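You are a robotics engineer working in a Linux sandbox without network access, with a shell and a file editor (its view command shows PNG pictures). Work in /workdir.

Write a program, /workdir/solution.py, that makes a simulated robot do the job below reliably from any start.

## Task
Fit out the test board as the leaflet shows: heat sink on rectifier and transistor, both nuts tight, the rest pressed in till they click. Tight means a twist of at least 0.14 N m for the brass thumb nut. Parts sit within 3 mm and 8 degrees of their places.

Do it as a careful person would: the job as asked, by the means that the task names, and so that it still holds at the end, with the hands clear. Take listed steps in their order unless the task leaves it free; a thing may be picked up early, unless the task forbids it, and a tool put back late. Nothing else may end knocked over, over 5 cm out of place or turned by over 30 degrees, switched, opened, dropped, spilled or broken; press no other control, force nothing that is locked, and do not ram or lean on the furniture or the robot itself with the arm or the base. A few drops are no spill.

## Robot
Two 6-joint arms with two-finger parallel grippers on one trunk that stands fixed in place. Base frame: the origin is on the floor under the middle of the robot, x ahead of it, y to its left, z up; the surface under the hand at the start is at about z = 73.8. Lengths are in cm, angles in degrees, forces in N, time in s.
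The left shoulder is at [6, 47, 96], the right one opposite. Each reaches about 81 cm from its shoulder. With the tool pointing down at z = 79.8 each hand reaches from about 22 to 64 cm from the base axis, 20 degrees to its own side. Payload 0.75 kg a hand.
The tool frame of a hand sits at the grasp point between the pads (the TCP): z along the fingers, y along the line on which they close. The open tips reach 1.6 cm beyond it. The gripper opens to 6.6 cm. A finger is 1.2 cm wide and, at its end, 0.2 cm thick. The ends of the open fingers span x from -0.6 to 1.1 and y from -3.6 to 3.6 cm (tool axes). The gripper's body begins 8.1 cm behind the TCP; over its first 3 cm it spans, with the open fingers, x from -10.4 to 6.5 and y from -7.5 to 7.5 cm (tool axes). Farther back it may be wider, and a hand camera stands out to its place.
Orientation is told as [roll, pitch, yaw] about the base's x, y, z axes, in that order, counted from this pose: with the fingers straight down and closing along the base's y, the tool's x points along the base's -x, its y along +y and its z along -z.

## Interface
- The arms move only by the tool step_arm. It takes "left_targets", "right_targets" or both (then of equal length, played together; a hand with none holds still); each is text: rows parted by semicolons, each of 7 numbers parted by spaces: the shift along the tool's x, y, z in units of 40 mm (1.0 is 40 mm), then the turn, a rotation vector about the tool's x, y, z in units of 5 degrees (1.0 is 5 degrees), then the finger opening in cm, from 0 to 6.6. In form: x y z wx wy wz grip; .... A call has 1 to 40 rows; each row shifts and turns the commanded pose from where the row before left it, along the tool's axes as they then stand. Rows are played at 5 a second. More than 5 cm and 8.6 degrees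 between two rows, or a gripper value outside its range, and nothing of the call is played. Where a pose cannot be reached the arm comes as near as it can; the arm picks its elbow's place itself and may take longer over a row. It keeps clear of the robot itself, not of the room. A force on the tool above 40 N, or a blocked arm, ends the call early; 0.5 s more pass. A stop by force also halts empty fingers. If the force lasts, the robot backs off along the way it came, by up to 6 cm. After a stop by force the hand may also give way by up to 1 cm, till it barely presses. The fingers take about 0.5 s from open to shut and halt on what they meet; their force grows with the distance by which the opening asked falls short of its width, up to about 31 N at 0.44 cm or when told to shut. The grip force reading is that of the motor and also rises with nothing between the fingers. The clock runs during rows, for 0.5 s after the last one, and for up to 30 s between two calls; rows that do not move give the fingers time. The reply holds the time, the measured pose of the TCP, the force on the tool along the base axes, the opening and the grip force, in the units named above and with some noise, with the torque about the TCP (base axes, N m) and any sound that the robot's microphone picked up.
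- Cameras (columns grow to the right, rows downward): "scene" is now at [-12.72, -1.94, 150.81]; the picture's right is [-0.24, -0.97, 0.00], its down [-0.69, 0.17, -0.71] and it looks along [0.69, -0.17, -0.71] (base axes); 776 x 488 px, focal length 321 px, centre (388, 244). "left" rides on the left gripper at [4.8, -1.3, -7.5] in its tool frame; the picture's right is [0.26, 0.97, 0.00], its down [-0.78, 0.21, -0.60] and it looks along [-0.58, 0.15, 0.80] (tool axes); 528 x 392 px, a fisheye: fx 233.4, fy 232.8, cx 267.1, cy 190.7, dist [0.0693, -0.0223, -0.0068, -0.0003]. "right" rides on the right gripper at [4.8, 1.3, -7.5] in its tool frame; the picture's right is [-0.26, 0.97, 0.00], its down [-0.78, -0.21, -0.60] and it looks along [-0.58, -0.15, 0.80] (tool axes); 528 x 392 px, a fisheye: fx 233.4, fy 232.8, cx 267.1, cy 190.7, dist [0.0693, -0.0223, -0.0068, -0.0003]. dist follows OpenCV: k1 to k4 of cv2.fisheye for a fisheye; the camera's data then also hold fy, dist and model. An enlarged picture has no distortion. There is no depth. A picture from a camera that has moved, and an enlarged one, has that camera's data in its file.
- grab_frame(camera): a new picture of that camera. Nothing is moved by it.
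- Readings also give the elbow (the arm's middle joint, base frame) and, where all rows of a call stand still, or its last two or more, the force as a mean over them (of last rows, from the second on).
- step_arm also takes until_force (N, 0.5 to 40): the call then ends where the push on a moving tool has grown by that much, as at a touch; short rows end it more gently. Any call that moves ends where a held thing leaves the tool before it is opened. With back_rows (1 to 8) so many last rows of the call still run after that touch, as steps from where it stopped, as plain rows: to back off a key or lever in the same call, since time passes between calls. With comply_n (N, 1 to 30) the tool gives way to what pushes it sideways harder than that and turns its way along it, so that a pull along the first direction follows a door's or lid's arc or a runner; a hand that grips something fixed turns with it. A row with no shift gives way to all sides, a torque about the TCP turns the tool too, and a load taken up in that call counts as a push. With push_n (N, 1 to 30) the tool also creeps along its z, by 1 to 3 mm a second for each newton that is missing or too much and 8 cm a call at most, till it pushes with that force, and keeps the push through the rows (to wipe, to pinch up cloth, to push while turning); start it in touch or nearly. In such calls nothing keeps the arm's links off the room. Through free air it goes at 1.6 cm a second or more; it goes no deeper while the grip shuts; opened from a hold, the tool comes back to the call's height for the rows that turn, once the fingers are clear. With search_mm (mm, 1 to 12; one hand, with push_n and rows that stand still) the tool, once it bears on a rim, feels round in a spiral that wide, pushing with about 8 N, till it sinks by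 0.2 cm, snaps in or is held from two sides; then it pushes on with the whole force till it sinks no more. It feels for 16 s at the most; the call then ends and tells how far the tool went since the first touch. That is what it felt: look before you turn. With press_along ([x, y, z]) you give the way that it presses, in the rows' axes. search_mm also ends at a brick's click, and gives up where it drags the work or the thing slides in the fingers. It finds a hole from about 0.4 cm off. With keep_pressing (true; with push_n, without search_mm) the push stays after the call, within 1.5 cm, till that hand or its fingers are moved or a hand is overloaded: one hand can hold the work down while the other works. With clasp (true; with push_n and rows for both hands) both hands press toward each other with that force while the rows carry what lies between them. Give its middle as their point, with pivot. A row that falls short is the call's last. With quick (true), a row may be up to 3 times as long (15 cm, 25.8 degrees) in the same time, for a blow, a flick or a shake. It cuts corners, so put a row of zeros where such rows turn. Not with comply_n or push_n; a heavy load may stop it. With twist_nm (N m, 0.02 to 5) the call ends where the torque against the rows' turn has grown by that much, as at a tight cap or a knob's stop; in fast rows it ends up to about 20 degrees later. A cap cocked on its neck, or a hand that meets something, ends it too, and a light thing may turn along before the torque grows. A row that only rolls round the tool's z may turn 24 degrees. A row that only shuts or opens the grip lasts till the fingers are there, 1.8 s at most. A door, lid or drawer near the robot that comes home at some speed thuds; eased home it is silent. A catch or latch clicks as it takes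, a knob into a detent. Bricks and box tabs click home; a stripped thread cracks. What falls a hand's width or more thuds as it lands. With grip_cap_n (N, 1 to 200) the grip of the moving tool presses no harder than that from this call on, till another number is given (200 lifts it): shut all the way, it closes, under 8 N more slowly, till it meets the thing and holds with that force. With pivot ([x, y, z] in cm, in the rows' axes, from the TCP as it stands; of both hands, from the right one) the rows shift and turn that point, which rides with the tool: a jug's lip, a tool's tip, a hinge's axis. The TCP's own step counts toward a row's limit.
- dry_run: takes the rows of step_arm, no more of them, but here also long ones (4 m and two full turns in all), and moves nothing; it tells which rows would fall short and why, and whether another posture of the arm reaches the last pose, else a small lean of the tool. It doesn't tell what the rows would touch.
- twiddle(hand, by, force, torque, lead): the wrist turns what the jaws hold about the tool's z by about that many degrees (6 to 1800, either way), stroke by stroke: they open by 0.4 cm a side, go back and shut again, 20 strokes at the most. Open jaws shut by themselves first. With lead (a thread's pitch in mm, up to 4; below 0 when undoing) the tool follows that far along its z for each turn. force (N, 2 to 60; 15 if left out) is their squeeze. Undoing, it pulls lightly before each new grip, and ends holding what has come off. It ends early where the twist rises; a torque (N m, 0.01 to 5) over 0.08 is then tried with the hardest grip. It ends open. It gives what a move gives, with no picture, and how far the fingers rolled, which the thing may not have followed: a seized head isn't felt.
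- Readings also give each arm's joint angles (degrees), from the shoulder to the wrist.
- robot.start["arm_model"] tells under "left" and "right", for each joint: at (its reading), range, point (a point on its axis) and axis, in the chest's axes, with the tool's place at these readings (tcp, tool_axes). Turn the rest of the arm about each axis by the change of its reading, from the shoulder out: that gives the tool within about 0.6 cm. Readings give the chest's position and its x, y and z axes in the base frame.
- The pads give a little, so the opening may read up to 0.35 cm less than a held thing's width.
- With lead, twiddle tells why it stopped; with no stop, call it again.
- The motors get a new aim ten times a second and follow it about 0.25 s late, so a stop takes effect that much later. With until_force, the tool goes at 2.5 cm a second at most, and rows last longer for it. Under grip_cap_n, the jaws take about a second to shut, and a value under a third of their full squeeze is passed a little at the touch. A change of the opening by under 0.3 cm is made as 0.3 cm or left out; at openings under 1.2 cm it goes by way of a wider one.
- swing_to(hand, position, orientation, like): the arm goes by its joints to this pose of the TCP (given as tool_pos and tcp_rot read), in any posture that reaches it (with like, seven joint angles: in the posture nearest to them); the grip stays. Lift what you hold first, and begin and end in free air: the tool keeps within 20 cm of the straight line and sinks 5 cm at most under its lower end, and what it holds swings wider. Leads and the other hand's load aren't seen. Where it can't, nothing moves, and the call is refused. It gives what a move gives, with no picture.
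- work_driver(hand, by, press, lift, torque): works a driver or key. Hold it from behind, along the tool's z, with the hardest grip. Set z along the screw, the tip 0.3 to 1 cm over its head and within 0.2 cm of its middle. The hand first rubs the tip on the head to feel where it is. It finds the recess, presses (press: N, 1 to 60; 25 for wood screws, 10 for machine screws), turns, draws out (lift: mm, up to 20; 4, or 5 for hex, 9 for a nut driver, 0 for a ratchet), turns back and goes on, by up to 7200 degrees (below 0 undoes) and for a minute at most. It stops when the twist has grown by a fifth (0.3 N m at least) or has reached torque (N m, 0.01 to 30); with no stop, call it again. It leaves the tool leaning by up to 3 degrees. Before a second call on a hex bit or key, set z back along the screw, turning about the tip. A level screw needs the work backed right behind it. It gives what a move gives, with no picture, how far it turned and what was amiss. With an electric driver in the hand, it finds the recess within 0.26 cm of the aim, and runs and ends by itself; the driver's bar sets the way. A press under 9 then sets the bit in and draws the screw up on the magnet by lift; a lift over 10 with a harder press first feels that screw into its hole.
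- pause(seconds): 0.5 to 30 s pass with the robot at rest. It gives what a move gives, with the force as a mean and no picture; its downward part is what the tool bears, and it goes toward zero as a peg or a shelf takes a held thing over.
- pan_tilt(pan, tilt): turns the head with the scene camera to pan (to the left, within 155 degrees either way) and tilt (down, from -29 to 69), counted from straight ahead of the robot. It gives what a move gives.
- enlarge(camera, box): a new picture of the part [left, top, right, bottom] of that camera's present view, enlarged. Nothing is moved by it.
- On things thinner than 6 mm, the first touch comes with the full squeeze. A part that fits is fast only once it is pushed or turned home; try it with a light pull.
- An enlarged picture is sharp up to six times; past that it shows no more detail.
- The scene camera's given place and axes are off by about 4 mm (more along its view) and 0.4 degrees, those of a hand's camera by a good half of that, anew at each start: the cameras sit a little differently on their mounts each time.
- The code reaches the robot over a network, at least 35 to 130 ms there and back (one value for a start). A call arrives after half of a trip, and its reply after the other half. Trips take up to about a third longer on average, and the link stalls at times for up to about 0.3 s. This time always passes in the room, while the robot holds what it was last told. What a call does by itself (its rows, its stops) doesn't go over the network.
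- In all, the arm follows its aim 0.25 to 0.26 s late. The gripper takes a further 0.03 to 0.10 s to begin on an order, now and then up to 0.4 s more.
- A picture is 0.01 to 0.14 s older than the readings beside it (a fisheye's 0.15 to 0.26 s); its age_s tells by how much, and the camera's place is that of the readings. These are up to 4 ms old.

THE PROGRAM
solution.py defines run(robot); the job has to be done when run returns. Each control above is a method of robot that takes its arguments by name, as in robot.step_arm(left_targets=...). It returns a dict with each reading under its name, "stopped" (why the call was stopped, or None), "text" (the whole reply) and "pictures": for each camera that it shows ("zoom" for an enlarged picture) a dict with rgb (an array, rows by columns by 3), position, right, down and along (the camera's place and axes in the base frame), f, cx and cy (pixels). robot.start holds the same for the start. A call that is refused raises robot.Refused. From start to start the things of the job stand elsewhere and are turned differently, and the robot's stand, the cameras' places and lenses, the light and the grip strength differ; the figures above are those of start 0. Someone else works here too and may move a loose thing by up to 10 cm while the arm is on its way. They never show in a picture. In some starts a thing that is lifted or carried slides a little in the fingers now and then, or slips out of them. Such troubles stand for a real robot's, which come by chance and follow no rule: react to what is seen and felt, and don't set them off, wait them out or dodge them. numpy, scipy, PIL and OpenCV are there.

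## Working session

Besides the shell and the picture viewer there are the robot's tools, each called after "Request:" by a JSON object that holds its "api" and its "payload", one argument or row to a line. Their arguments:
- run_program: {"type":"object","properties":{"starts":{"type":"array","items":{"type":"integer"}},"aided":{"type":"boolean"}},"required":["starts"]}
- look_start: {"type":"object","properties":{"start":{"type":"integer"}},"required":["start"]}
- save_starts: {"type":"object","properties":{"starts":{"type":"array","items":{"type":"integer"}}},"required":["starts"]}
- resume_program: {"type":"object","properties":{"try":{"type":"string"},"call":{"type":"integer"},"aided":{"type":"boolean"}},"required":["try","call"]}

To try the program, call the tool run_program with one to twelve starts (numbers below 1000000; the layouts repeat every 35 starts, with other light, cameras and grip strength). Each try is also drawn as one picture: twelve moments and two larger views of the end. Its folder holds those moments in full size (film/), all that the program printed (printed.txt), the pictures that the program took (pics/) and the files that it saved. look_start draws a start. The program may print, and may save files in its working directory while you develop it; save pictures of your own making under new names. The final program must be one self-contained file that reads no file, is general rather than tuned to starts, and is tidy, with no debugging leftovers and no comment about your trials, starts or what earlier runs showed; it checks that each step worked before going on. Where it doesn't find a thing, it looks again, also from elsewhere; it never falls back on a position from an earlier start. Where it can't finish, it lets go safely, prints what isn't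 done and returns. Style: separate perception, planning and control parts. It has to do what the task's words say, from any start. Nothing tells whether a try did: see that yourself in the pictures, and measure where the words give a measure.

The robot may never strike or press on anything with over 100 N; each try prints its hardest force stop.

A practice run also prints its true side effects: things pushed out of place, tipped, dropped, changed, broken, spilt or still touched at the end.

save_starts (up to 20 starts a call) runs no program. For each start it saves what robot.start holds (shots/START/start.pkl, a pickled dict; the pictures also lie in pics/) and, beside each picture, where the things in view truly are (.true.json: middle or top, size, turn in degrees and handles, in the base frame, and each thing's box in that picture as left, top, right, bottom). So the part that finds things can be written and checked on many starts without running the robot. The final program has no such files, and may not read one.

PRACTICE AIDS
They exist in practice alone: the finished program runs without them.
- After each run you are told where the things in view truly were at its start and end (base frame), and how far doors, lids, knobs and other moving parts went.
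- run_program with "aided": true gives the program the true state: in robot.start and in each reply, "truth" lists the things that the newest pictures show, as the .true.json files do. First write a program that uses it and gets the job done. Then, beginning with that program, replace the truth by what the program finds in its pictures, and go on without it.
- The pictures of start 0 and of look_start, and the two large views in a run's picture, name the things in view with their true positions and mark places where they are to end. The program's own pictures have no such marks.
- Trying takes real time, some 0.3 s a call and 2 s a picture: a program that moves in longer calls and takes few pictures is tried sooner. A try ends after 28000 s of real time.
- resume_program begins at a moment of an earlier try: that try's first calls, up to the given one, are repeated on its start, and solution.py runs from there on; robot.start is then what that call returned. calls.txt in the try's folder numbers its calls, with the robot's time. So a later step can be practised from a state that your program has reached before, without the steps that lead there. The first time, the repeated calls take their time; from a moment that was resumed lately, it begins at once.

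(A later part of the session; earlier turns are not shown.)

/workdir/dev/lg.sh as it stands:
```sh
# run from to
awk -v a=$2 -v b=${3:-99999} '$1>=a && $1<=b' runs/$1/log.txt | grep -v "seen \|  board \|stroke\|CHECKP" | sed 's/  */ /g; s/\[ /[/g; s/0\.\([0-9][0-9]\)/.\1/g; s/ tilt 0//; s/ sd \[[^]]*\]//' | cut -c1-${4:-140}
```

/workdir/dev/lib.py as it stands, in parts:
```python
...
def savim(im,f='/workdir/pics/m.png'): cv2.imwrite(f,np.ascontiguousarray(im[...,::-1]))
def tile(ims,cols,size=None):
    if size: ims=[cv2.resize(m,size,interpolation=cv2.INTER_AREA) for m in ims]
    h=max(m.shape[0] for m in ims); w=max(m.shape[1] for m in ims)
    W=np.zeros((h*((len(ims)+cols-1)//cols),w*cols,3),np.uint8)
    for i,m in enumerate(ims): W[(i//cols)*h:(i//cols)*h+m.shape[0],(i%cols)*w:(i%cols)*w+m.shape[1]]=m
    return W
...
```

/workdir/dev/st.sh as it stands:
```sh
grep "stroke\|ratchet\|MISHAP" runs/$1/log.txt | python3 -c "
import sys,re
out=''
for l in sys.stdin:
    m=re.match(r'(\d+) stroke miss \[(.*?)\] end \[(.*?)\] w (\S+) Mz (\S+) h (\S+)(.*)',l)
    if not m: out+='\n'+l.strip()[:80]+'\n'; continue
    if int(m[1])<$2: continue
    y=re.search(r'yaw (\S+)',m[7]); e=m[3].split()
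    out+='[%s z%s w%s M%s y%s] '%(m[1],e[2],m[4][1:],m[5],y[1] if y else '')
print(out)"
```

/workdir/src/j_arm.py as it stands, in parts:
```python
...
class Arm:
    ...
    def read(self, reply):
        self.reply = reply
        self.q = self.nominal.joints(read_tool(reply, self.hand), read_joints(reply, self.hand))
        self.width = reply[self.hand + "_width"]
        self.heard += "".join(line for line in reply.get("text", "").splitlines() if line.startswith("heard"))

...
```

```bash
cd /workdir; bash dev/lg.sh 038_start0 85 200 | head -60; bash dev/st.sh 038_start0 880 | tail -12; bash dev/lg.sh 038_start2 135 165
```

```text
85 on board rectifier [-.01 .06 .11 .08 -1.17 .25] sup .82 len 11.1 true [.30 -.00 .24] yaw 90 tilt 9
87 examine transistor merit .50 sup .95 sure 1.0 [-.06 .05 -.04] [np.float64(.28)]
87 plan transistor left final cost 3.1 w 3.6 lean 42 40 room 27 6
90 examine transistor merit .78 sup .98 sure 1.0 [.01 -.05 .01] 
92 arrive [.05 .02 .02] [-.11 -.00 .16]
93 width 3.48 3.6
96 in hand [.00 -.00 -.03 -.03 -.98 .27] sup .97 len 12.0
98 in hand [.00 -.00 -.02 -.04 -.51 .10] sup .98 len 12.0
99 on board transistor [.00 -.00 .00 -.05 -.06 -.03] sup .98 len 12.0 true [.00 .20 .74] yaw -91 tilt 2
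100 peck [.00 -.45] -> [.10 -.60] z .01 [-.81 -.22 .36] true [.00 -.60 .34] yaw -90 tilt 2
101 peck [.00 .00] -> [.22 .20] z .14 [-.66 -.20 .74] true [.10 .20 .44] yaw -90 tilt 2
102 peck [.00 .00] -> [-.12 -.17] z .08 [-.44 -.04 .14] true [-.20 -.10 .44] yaw -90 tilt 2
103 peck [.00 .04] -> [.09 .17] z .13 [-.71 -.01 .61] true [.00 .20 .44] yaw -90 tilt 2
104 peck [.00 .00] -> [-.02 -.01] z .02 [-.66 .00 .26] true [-.10 .00 .34] yaw -90 tilt 2
105 peck [.00 .00] -> [.01 -.09] z -.01 [-.68 -.06 .34] true [-.10 -.10 .34] yaw -90 tilt 2
107 in hand [.00 -.00 .03 -.03 .64 -.01] sup .97 len 12.0
108 on board transistor [.00 .00 -.01 .06 -.08 -.03] sup .97 len 12.0 true [-.10 .10 .74] yaw -91 tilt 1
109 peck [-.00 -.45] -> [.04 -.57] z -.01 [-.89 .06 .56] true [-.10 -.50 .34] yaw -90 tilt 3
110 peck [.00 .00] -> [.09 .02] z -.19 [-1.02 .11 .46] true [.00 .10 .14] yaw -90 tilt 3
111 peck [-.04 .00] -> [.06 -.15] z -.05 [-1.08 -.08 .52] true [.00 -.10 .34] yaw -90 tilt 3
112 peck [-.04 .04] -> [.01 -.05] z -.02 [-.98 -.19 .46] true [-.10 .00 .34] yaw -90 tilt 3
113 peck [-.04 .08] -> [.00 .05] z -.01 [-.76 -.10 .46] true [-.10 .10 .34] yaw -90 tilt 2
114 peck [-.04 .08] -> [-.01 .07] z -.00 [-.82 -.20 .49] true [-.10 .10 .34] yaw -90 tilt 2
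116 in hand [.01 -.00 -.08 .10 -1.60 -.33] sup .97 len 12.0
117 on board transistor [-.00 -.02 .04 -.22 .12 -.02] sup .97 len 12.0 true [-.40 .20 .54] yaw -90 tilt 2
118 peck [.00 -.45] -> [.03 -.70] z .00 [-1.06 -.06 .44] true [.10 -.70 .34] yaw -90 tilt 2
119 peck [.00 .00] -> [.23 .11] z .11 [-1.10 -.14 .76] true [.20 .10 .44] yaw -90 tilt 2
120 peck [.00 .00] -> [-.08 .00] z -.30 [-.76 .16 .56] true [.00 .00 .04] yaw -90 tilt 2
121 sink 2.5 [.02 .03 -.02 -.30 .26 .18] true [.00 .00 .04] yaw -91 tilt 2
126 on board transistor [-.05 -.02 .02 -.28 -.15 -.38] sup .98 len 12.1 true [.00 .00 .04] yaw -91
128 examine heat sink merit .58 sup .93 sure 9.0 [-.19 -.13 .30] 
128 plan heat sink left final cost 2.1 w 5.0 lean 34 35 room 25 10
130 examine heat sink merit .47 sup .87 sure 9.0 [-.04 -.05 .07] 
133 arrive [.19 .01 .07] [.09 -.17 -.29]
134 width 5.12 5.0
136 in hand [.04 -.03 -.11 .79 -.07 .41] sup .88 len 103.4
138 in hand [-.01 -.08 .02 -.41 -.09 -.19] sup .89 len 103.8
139 on board heat sink [.00 -.01 .04 -.10 -.43 -.11] sup .87 len 115.2 true [-.10 -.00 1.79] yaw -90 tilt 1
140 peck [-.01 -.45] -> [-.11 -.70] z .03 [-.12 -.11 -.14] true [-.10 -.80 1.39] yaw -90
141 peck [.00 .00] -> [-.07 .15] z -.74 [-.30 .50 .29] true [.00 .10 .59] yaw -90 tilt 1
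142 sink 2.5 [.18 -.14 .39 -.42 -.41 -.10] true [.10 -.10 .39] yaw -90
145 in hand [.00 .01 -.00 -.53 .02 -.13] sup .89 len 103.4
147 in hand [.00 .00 -.01 -.09 -.01 -.07] sup .89 len 103.6
148 on board heat sink [.00 -.00 .01 -.04 -.05 -.01] sup .88 len 114.1 true [.00 -.20 2.29] yaw -90
149 peck [-.00 -.45] -> [-.13 -.66] z .00 [-.37 -.22 .07] true [-.20 -.70 1.39] yaw -90
150 peck [.00 .00] -> [-.03 .17] z -.57 [-.63 .38 .23] true [.00 .10 .79] yaw -90 tilt 1
151 sink 2.5 [.13 -.21 .40 -.73 -.46 .26] true [.00 -.10 .39] yaw -90
154 in hand [-.17 .01 .19 .00 -1.27 -.31] sup .94 len 102.0
156 in hand [-.02 -.01 .03 .19 -.14 .12] sup .91 len 107.7
157 on board heat sink [.00 -.00 .00 .00 .02 .01] sup .90 len 117.7 true [-.20 .10 1.99] yaw -90 tilt 1
158 peck [-.01 -.45] -> [.00 -.56] z .01 [-.44 -.20 .32] true [.00 -.60 1.39] yaw -90 tilt 1
159 peck [.00 .00] -> [-.06 .15] z -.55 [-.49 .29 .25] true [-.10 .10 .89] yaw -90 tilt 1
160 sink 2.5 [.11 -.14 .39 -.61 -.39 .21] true [.00 -.10 .39] yaw -90 tilt 1
161 MISHAP the heat sink doesn't lie flat ['advance', 'bring', 'lay']
163 in hand [-.01 -.00 .01 .07 -.01 .20] sup .94 len 108.0
166 in hand [.08 .02 .05 -.31 1.40 -.23] sup .95 len 102.5
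167 put down [.11 -.21 .26]
171 examine heat sink merit .61 sup .86 sure 9.0 [-.07 .44 .69] 
173 on board rectifier [.01 .11 .11 2.73 .83 .86] sup .91 len 9.3 true [.20 -.00 .24] yaw 90 tilt 8
173 on board transistor [-.04 -.02 -.01 .47 -.58 -.71] sup .96 len 10.1 true [.00 .00 .04] yaw -91
1036 ratchet right 20.0 lean 45
[1044 z1.01 w.0 M0.1 y] 
1045 MISHAP the fingers don't find the nut on its stud ['advance', 'tighten_nuts

1053 ratchet right 20.0 lean 45
[1061 z1.10 w.0 M0.03 y] 
1062 MISHAP the fingers don't find the nut on its stud ['advance', 'tighten_nuts

1070 ratchet right 20.0 lean 45
[1078 z1.05 w.0 M0.08 y] 
1079 MISHAP the fingers don't find the nut on its stud ['advance', 'tighten_nuts

135 peck [-.32 -.32] -> [-.17 -.54] z -.01 [.19 -.75 -.62] true [-.30 -.40 .94] yaw 174 tilt 2
136 peck [.00 .00] -> [.13 .01] z -.07 [.01 -.65 -.41] true [.00 .10 .94] yaw 174 tilt 2
137 peck [-.04 .00] -> [.09 -.08] z -.37 [.12 -.70 -.27] true [.00 .00 .54] yaw 175
143 on board nut [.01 .00 .07 -.01 .02 -.00] sup .44 len 9.8 true [.00 .00 .54] yaw 175
143 on board nut [.01 .00 .08 -.02 -.00 -.00] sup .78 len 9.8 true [.00 .00 .54] yaw 175
143 on board nut [.02 -.00 -.11 .01 .02 -.00] sup .52 len 9.8 true [.00 .00 .54] yaw 175
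145 examine nut merit .78 sup .89 sure 9.0 [.13 .01 .02] 
145 plan nut right final cost 4.1 w 2.1 lean 49 50 room 7 3
147 examine nut merit .67 sup .90 sure 9.0 [.18 -.15 .13] 
149 arrive [-.09 .00 -.03] [.07 -.04 .16]
150 width 1.98 2.1
152 in hand [-.09 .07 -.05 -.00 3.47 .06] sup .75 len 5.7
154 in hand [-.33 -.07 .48 .04 2.91 -.24] sup .87 len 3.8
155 on board nut [.02 .02 .00 -.00 -.07 -.01] sup .89 len 3.8 true [.00 .00 .54] yaw 175
156 peck [-.23 .39] -> [-.35 .42] z -.59 [-.07 -.02 -.03] true [.00 .00 .54] yaw 175
157 peck [.00 .00] -> [.27 -.11] z -.26 [.15 -.01 -.44] true [.00 .00 .54] yaw 175
163 on board nut [.00 -.00 -.04 .00 .00 -.00] sup .20 len 10.0 true [.00 .00 .54] yaw 175
163 on board nut [.01 -.00 -.07 .00 .01 -.00] sup .17 len 10.0 true [.00 .00 .54] yaw 175
163 on board nut [.00 .00 .12 -.01 .00 .00] sup .18 len 10.0 true [.00 .00 .54] yaw 175
164 on board transistor [.00 .00 .00 .00 .00 .00] sup .00 len 0.0 true [.00 .00 .04] yaw 90
164 on board nut [.01 .00 -.02 -.01 .01 -.00] sup .44 len 9.8 true [.00 .00 .54] yaw 175
164 on board nut [.02 .00 .08 -.02 .00 -.00] sup .78 len 9.8 true [.00 .00 .54] yaw 175
164 on board nut [.02 -.00 -.11 .00 .02 -.00] sup .51 len 9.8 true [.00 .00 .54] yaw 175
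164 on board heat sink [.06 .11 -.12 .25 -.33 -.56] sup .89 len 136.9 true [.00 -.10 -.01] yaw -90
164 on board rectifier [.00 .00 .00 .00 .00 .00] sup .00 len 0.0 true [.00 -.00 .04] yaw -90
```

```bash
cd /workdir; bash dev/st.sh 038_start0 960 | tail -22 | head -8;  bash dev/lg.sh 038_start0 72 86; ls runs/038_start2/ov | grep "^015[2-5]"; python3 -c "
exec(open('dev/lib.py').read())
fs=sorted(glob.glob('runs/038_start0/pics/*.png'),key=lambda f:int(os.path.basename(f).split('_')[0]))
o=sorted(glob.glob('runs/038_start2/ov/015[2-5]*'))+sorted(glob.glob('runs/038_start0/ov/0085*'))
ims=[cv2.imread(f)[...,::-1] for f in o+[fs[-1],fs[-8]]]
savim(tile(ims,3,(560,420)))"
```

```text
392 ratchet right 20.0 lean 45

816 ratchet right 20.0 lean 45
[960 z0.15 w.95 M0.06 y] 
963 ratchet left 100.0 lean 20
[970 z0.03 w.98 M0.15 y] [975 z-0.16 w.95 M0.24 y] [981 z0.04 w.94 M0.17 y] [986 z-0.06 w.95 M0.17 y] [991 z-0.07 w.95 M0.13 y] [996 z-0.08 w.95 M0.13 y] [1001 z-0.03 w.96 M0.13 y] [1006 z-0.08 w.96 M0.13 y] [1011 z-0.01 w.98 M0.16 y] [1016 z-0.11 w.98 M0.18 y] 
1019 ratchet right 20.0 lean 45

72 peck [.00 .08] -> [.25 .02] z .15 [-.93 -.60 .44] true [.30 -.00 .34] yaw 90 tilt 6
73 peck [.00 .08] -> [-.05 -.03] z -.02 [-.73 -.13 .27] true [.00 -.00 .14] yaw 90 tilt 5
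74 peck [.00 .12] -> [.22 .01] z .13 [-.95 -.62 .25] true [.20 -.00 .24] yaw 90 tilt 6
76 in hand [-.11 -.04 .12 -.01 -.65 -.03] sup .97 len 7.2
77 on board rectifier [.01 .00 -.06 -.01 .00 -.09] sup .97 len 7.2 true [.20 -.10 .74] yaw 90 tilt 5
78 peck [-.00 -.45] -> [.26 -.56] z .08 [-.72 -.16 .62] true [.30 -.60 .54] yaw 90 tilt 6
79 peck [.00 .00] -> [.11 .10] z -.15 [-.70 -.05 .70] true [.20 -.00 .24] yaw 91 tilt 6
80 sink 2.5 [.12 -.06 .13 -.13 -.05 -.01] true [.30 -.10 .24] yaw 90 tilt 6
85 on board rectifier [-.01 .06 .11 .08 -1.17 .25] sup .82 len 11.1 true [.30 -.00 .24] yaw 90 tilt 9
0152_32.jpg
0154_33.jpg
0155_34.jpg
```

View /workdir/pics/m.png

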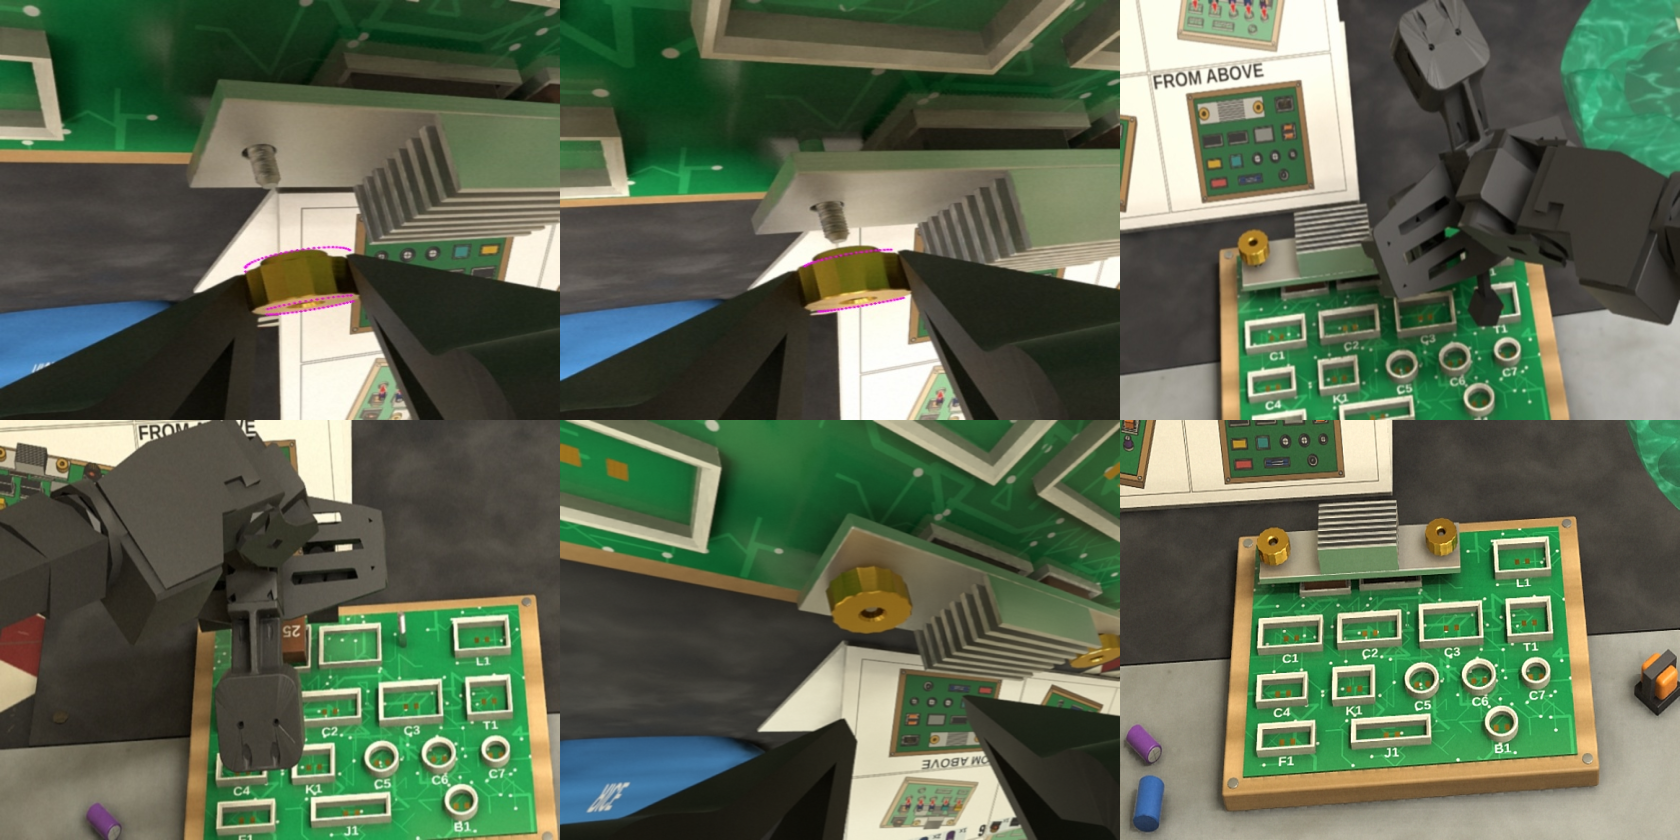

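```bash
cd /workdir; ls; wc -l src/*.py dev/harness.py; ls runs | tail -20
```

```text
__pycache__
dev
old
pics
runs
shots
solution.py
src
start0
    89 src/a_geom.py
   116 src/b_shape.py
   257 src/c_models.py
   182 src/d_view.py
   117 src/e_kin.py
   121 src/f_rig.py
   228 src/g_find.py
   231 src/g_scene.py
   361 src/h_plan.py
   126 src/j_arm.py
   338 src/k_skills.py
   115 src/m_job.py
    83 dev/harness.py
  2364 total
022_start14
023_start14
024_start14
025_start14
025_start2
026_start14
027_start14
028_start14
029_start14
030_start14
031_start14
032_start2
033_start14
034_start14
035_start14
036_start2
037_start14
038_start0
038_start14
038_start2
```

```bash
cd /workdir; cat src/a_geom.py src/b_shape.py
```

```text
"""Fits out the test board: finds the parts, plans grasps and regrasps, and builds it step by step.

Lengths are in cm and angles in degrees unless a name says otherwise; poses are 4x4 matrices.
"""
import copy
import itertools
import math

import cv2
import numpy as np
from scipy.spatial import ConvexHull
from scipy.spatial.transform import Rotation

# =============================================================================================
# Geometry
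# =============================================================================================

UP = np.array([0.0, 0.0, 1.0])


def turn(axis, angle):
    """Rotation matrix about 'x', 'y' or 'z'."""
    c, s = math.cos(math.radians(angle)), math.sin(math.radians(angle))
    if axis == "x":
        return np.array([[1, 0, 0], [0, c, -s], [0, s, c]])
    if axis == "y":
        return np.array([[c, 0, s], [0, 1, 0], [-s, 0, c]])
    return np.array([[c, -s, 0], [s, c, 0], [0, 0, 1]])


def pose(rot=None, at=(0.0, 0.0, 0.0)):
    out = np.eye(4)
    if rot is not None:
        out[:3, :3] = rot
    out[:3, 3] = at
    return out


def inverse(T):
    return pose(T[:3, :3].T, -T[:3, :3].T @ T[:3, 3])


def apply(T, points):
    return np.asarray(points, float) @ T[:3, :3].T + T[:3, 3]


def apply_each(poses, points):
    """The same points under each of many poses."""
    return points @ poses[..., :3, :3].swapaxes(-1, -2) + poses[..., None, :3, 3]


def shifted(T, by):
    return pose(T[:3, :3], T[:3, 3] + by)


def from_rotvec(vec):
    return Rotation.from_rotvec(vec, degrees=True).as_matrix()


def to_rotvec(rot):
    return Rotation.from_matrix(rot).as_rotvec(degrees=True)


def nudged(T, step):
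    """T shifted by step[:3] and turned about its own origin by step[3:], both in outer axes."""
    return pose(from_rotvec(step[3:]) @ T[:3, :3], T[:3, 3] + step[:3])


def difference(goal, T):
    """The step with which nudged(T, step) equals goal."""
    return np.r_[goal[:3, 3] - T[:3, 3], to_rotvec(goal[:3, :3] @ T[:3, :3].T)]


def norm(v):
    return float(np.linalg.norm(v))


def unit(v):
    v = np.asarray(v, float)
    return v / np.maximum(np.linalg.norm(v, axis=-1, keepdims=True), 1e-9)


def angle_between(a, b):
    return math.degrees(math.acos(np.clip(unit(a) @ unit(b), -1, 1)))


def wrapped(angle):
    return (angle + 180.0) % 360.0 - 180.0


# =============================================================================================
# Models: convex solids and shapes made of them
# =============================================================================================

RIDGE, HOLLOW, GRADED = 0, 1, 2


class Solid:
    """A convex body, given by its corners. Edges between nearly level faces count as smooth."""

    def __init__(self, corners, colour=None, radius=0.0):
        self.corners = np.asarray(corners, float)
        self.colour, self.radius = colour, radius
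        self.hull = ConvexHull(self.corners)
        _, first = np.unique(np.round(self.hull.equations, 4) + 0.0, axis=0, return_index=True)
        self.planes = self.hull.equations[np.sort(first)]
        self.middle = self.corners.mean(0)
        self.reach = float(np.linalg.norm(self.corners - self.middle, axis=1).max())

    def edges(self):
        """Ends and face normals of each edge."""
        hull, found = self.hull, []
        for i, neighbours in enumerate(hull.neighbors):
            for k, j in enumerate(neighbours):
                n1, n2 = hull.equations[i, :3], hull.equations[j, :3]
                if j > i and n1 @ n2 < 0.9999:
                    a, b = self.corners[np.delete(hull.simplices[i], k)]
                    found.append((a, b, n1, n2))
        return found

    def depth(self, points):
        """Distance of points outside the solid (a lower bound); negative inside."""
        return (points @ self.planes[:, :3].T + self.planes[:, 3]).max(-1)

    def hides(self, points, eye, shrink=0.01):
        """Which points the solid hides from the eye."""
        rays = eye - points
        along = np.clip(((self.middle - points) * rays).sum(1) / (rays * rays).sum(1), 0, 1)
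        near = np.flatnonzero(np.linalg.norm(points + rays * along[:, None] - self.middle, axis=1) < self.reach)
        hidden = np.zeros(len(points), bool)
        if len(near):
            out = points[near] @ self.planes[:, :3].T + self.planes[:, 3] + shrink
            rate = rays[near] @ self.planes[:, :3].T
            cross = -out / np.where(np.abs(rate) < 1e-9, 1e-9, rate)
            enter = np.where(rate <= -1e-9, cross, 0.0).max(1)
            leave = np.where(rate > -1e-9, cross, 1.0).min(1)
            hidden[near] = np.maximum(enter, 0.0) < np.minimum(leave, 1.0)
        return hidden


def block(size, at=(0, 0, 0), colour=None, radius=0.0):
    signs = np.array(list(itertools.product((-0.5, 0.5), repeat=3)))
    return Solid(signs * size + at, colour, radius)


def circle(diameter, count=32):
    angles = (np.arange(count) + 0.5) * 2 * np.pi / count
    return np.c_[np.cos(angles), np.sin(angles), np.zeros(count)] * diameter / 2


def drum(diameter, height, at=(0, 0, 0), colour=None, axis="z", radius=0.0):
    ring = circle(diameter)
    corners = np.vstack([ring - UP * height / 2, ring + UP * height / 2])
    return Solid((corners if axis == "z" else corners[:, [0, 2, 1]]) + at, colour, radius)


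class Shape:
    """Solids that move together, with points spread along their edges for matching with pictures.

    Further lines may be given, each by its ends, its two face normals and its kind: RIDGE or
    HOLLOW, plus GRADED if its first face is always the redder or lighter side in a picture.
    """

    def __init__(self, solids, lines=(), spacing=0.12):
        self.solids = list(solids)
        edges = [(*edge, RIDGE, solid.radius) for solid in self.solids for edge in solid.edges()]
        columns = []
        for a, b, n1, n2, kind, radius in edges + [(*line, 0.0) for line in lines]:
            a, b = np.asarray(a, float), np.asarray(b, float)
            length, tangent = norm(b - a), unit(b - a)
            trim = min(radius, length / 4) if length > 0.5 else 0.0
            count = max(1, round((length - 2 * trim) / spacing))
            smooth = np.dot(n1, n2) > 0.95
            radius = 0.0 if smooth else radius
            inset = radius * (np.add(n1, n2)) / (1 + np.dot(n1, n2))
            for share in (np.arange(count) + 0.5) / count:
                columns.append(np.r_[a + tangent * (trim + share * (length - 2 * trim)) - inset, tangent, n1, n2,
                                     radius, smooth, kind, length / count])
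        table = np.array(columns)
        for solid in self.solids:
            table = table[solid.depth(table[:, :3]) > -0.012 - 1.01 * table[:, 12]]
        self.points, self.tangents, self.first, self.second = (table[:, i:i + 3] for i in (0, 3, 6, 9))
        self.radii, self.lengths = table[:, 12], table[:, 15]
        kinds = table[:, 14].astype(int)
        self.smooth, self.hollow, self.graded = table[:, 13] > 0, kinds & HOLLOW > 0, kinds & GRADED > 0

    def seen_from(self, eye):
        """Index, place, outward direction and outline flag of the edge points that an eye sees."""
        rays = unit(eye - self.points)
        one, two = (self.first * rays).sum(1), (self.second * rays).sum(1)
        outline = ((one > 0) != (two > 0)) & ~self.hollow
        crease = (np.minimum(one, two) > 0.12) & ~self.smooth
        index = np.flatnonzero(outline | crease)
        outline = outline[index]
        middle = unit(self.first[index] + self.second[index])
        across = unit(np.cross(self.tangents[index], rays[index]))
        away = np.where(outline[:, None] & ~self.graded[index, None], middle, self.second[index] - self.first[index])
        away[self.hollow[index]] *= -1
        across *= np.where((across * away).sum(1) < 0, -1.0, 1.0)[:, None]
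        points = self.points[index] + np.where(outline[:, None], across, middle) * self.radii[index, None]
        keep = np.ones(len(index), bool)
        for solid in self.solids if len(self.solids) > 1 else ():
            keep[keep] = ~solid.hides(points[keep], eye, 0.015 + 0.6 * solid.radius)
        return index[keep], points[keep], across[keep], outline[keep]
```

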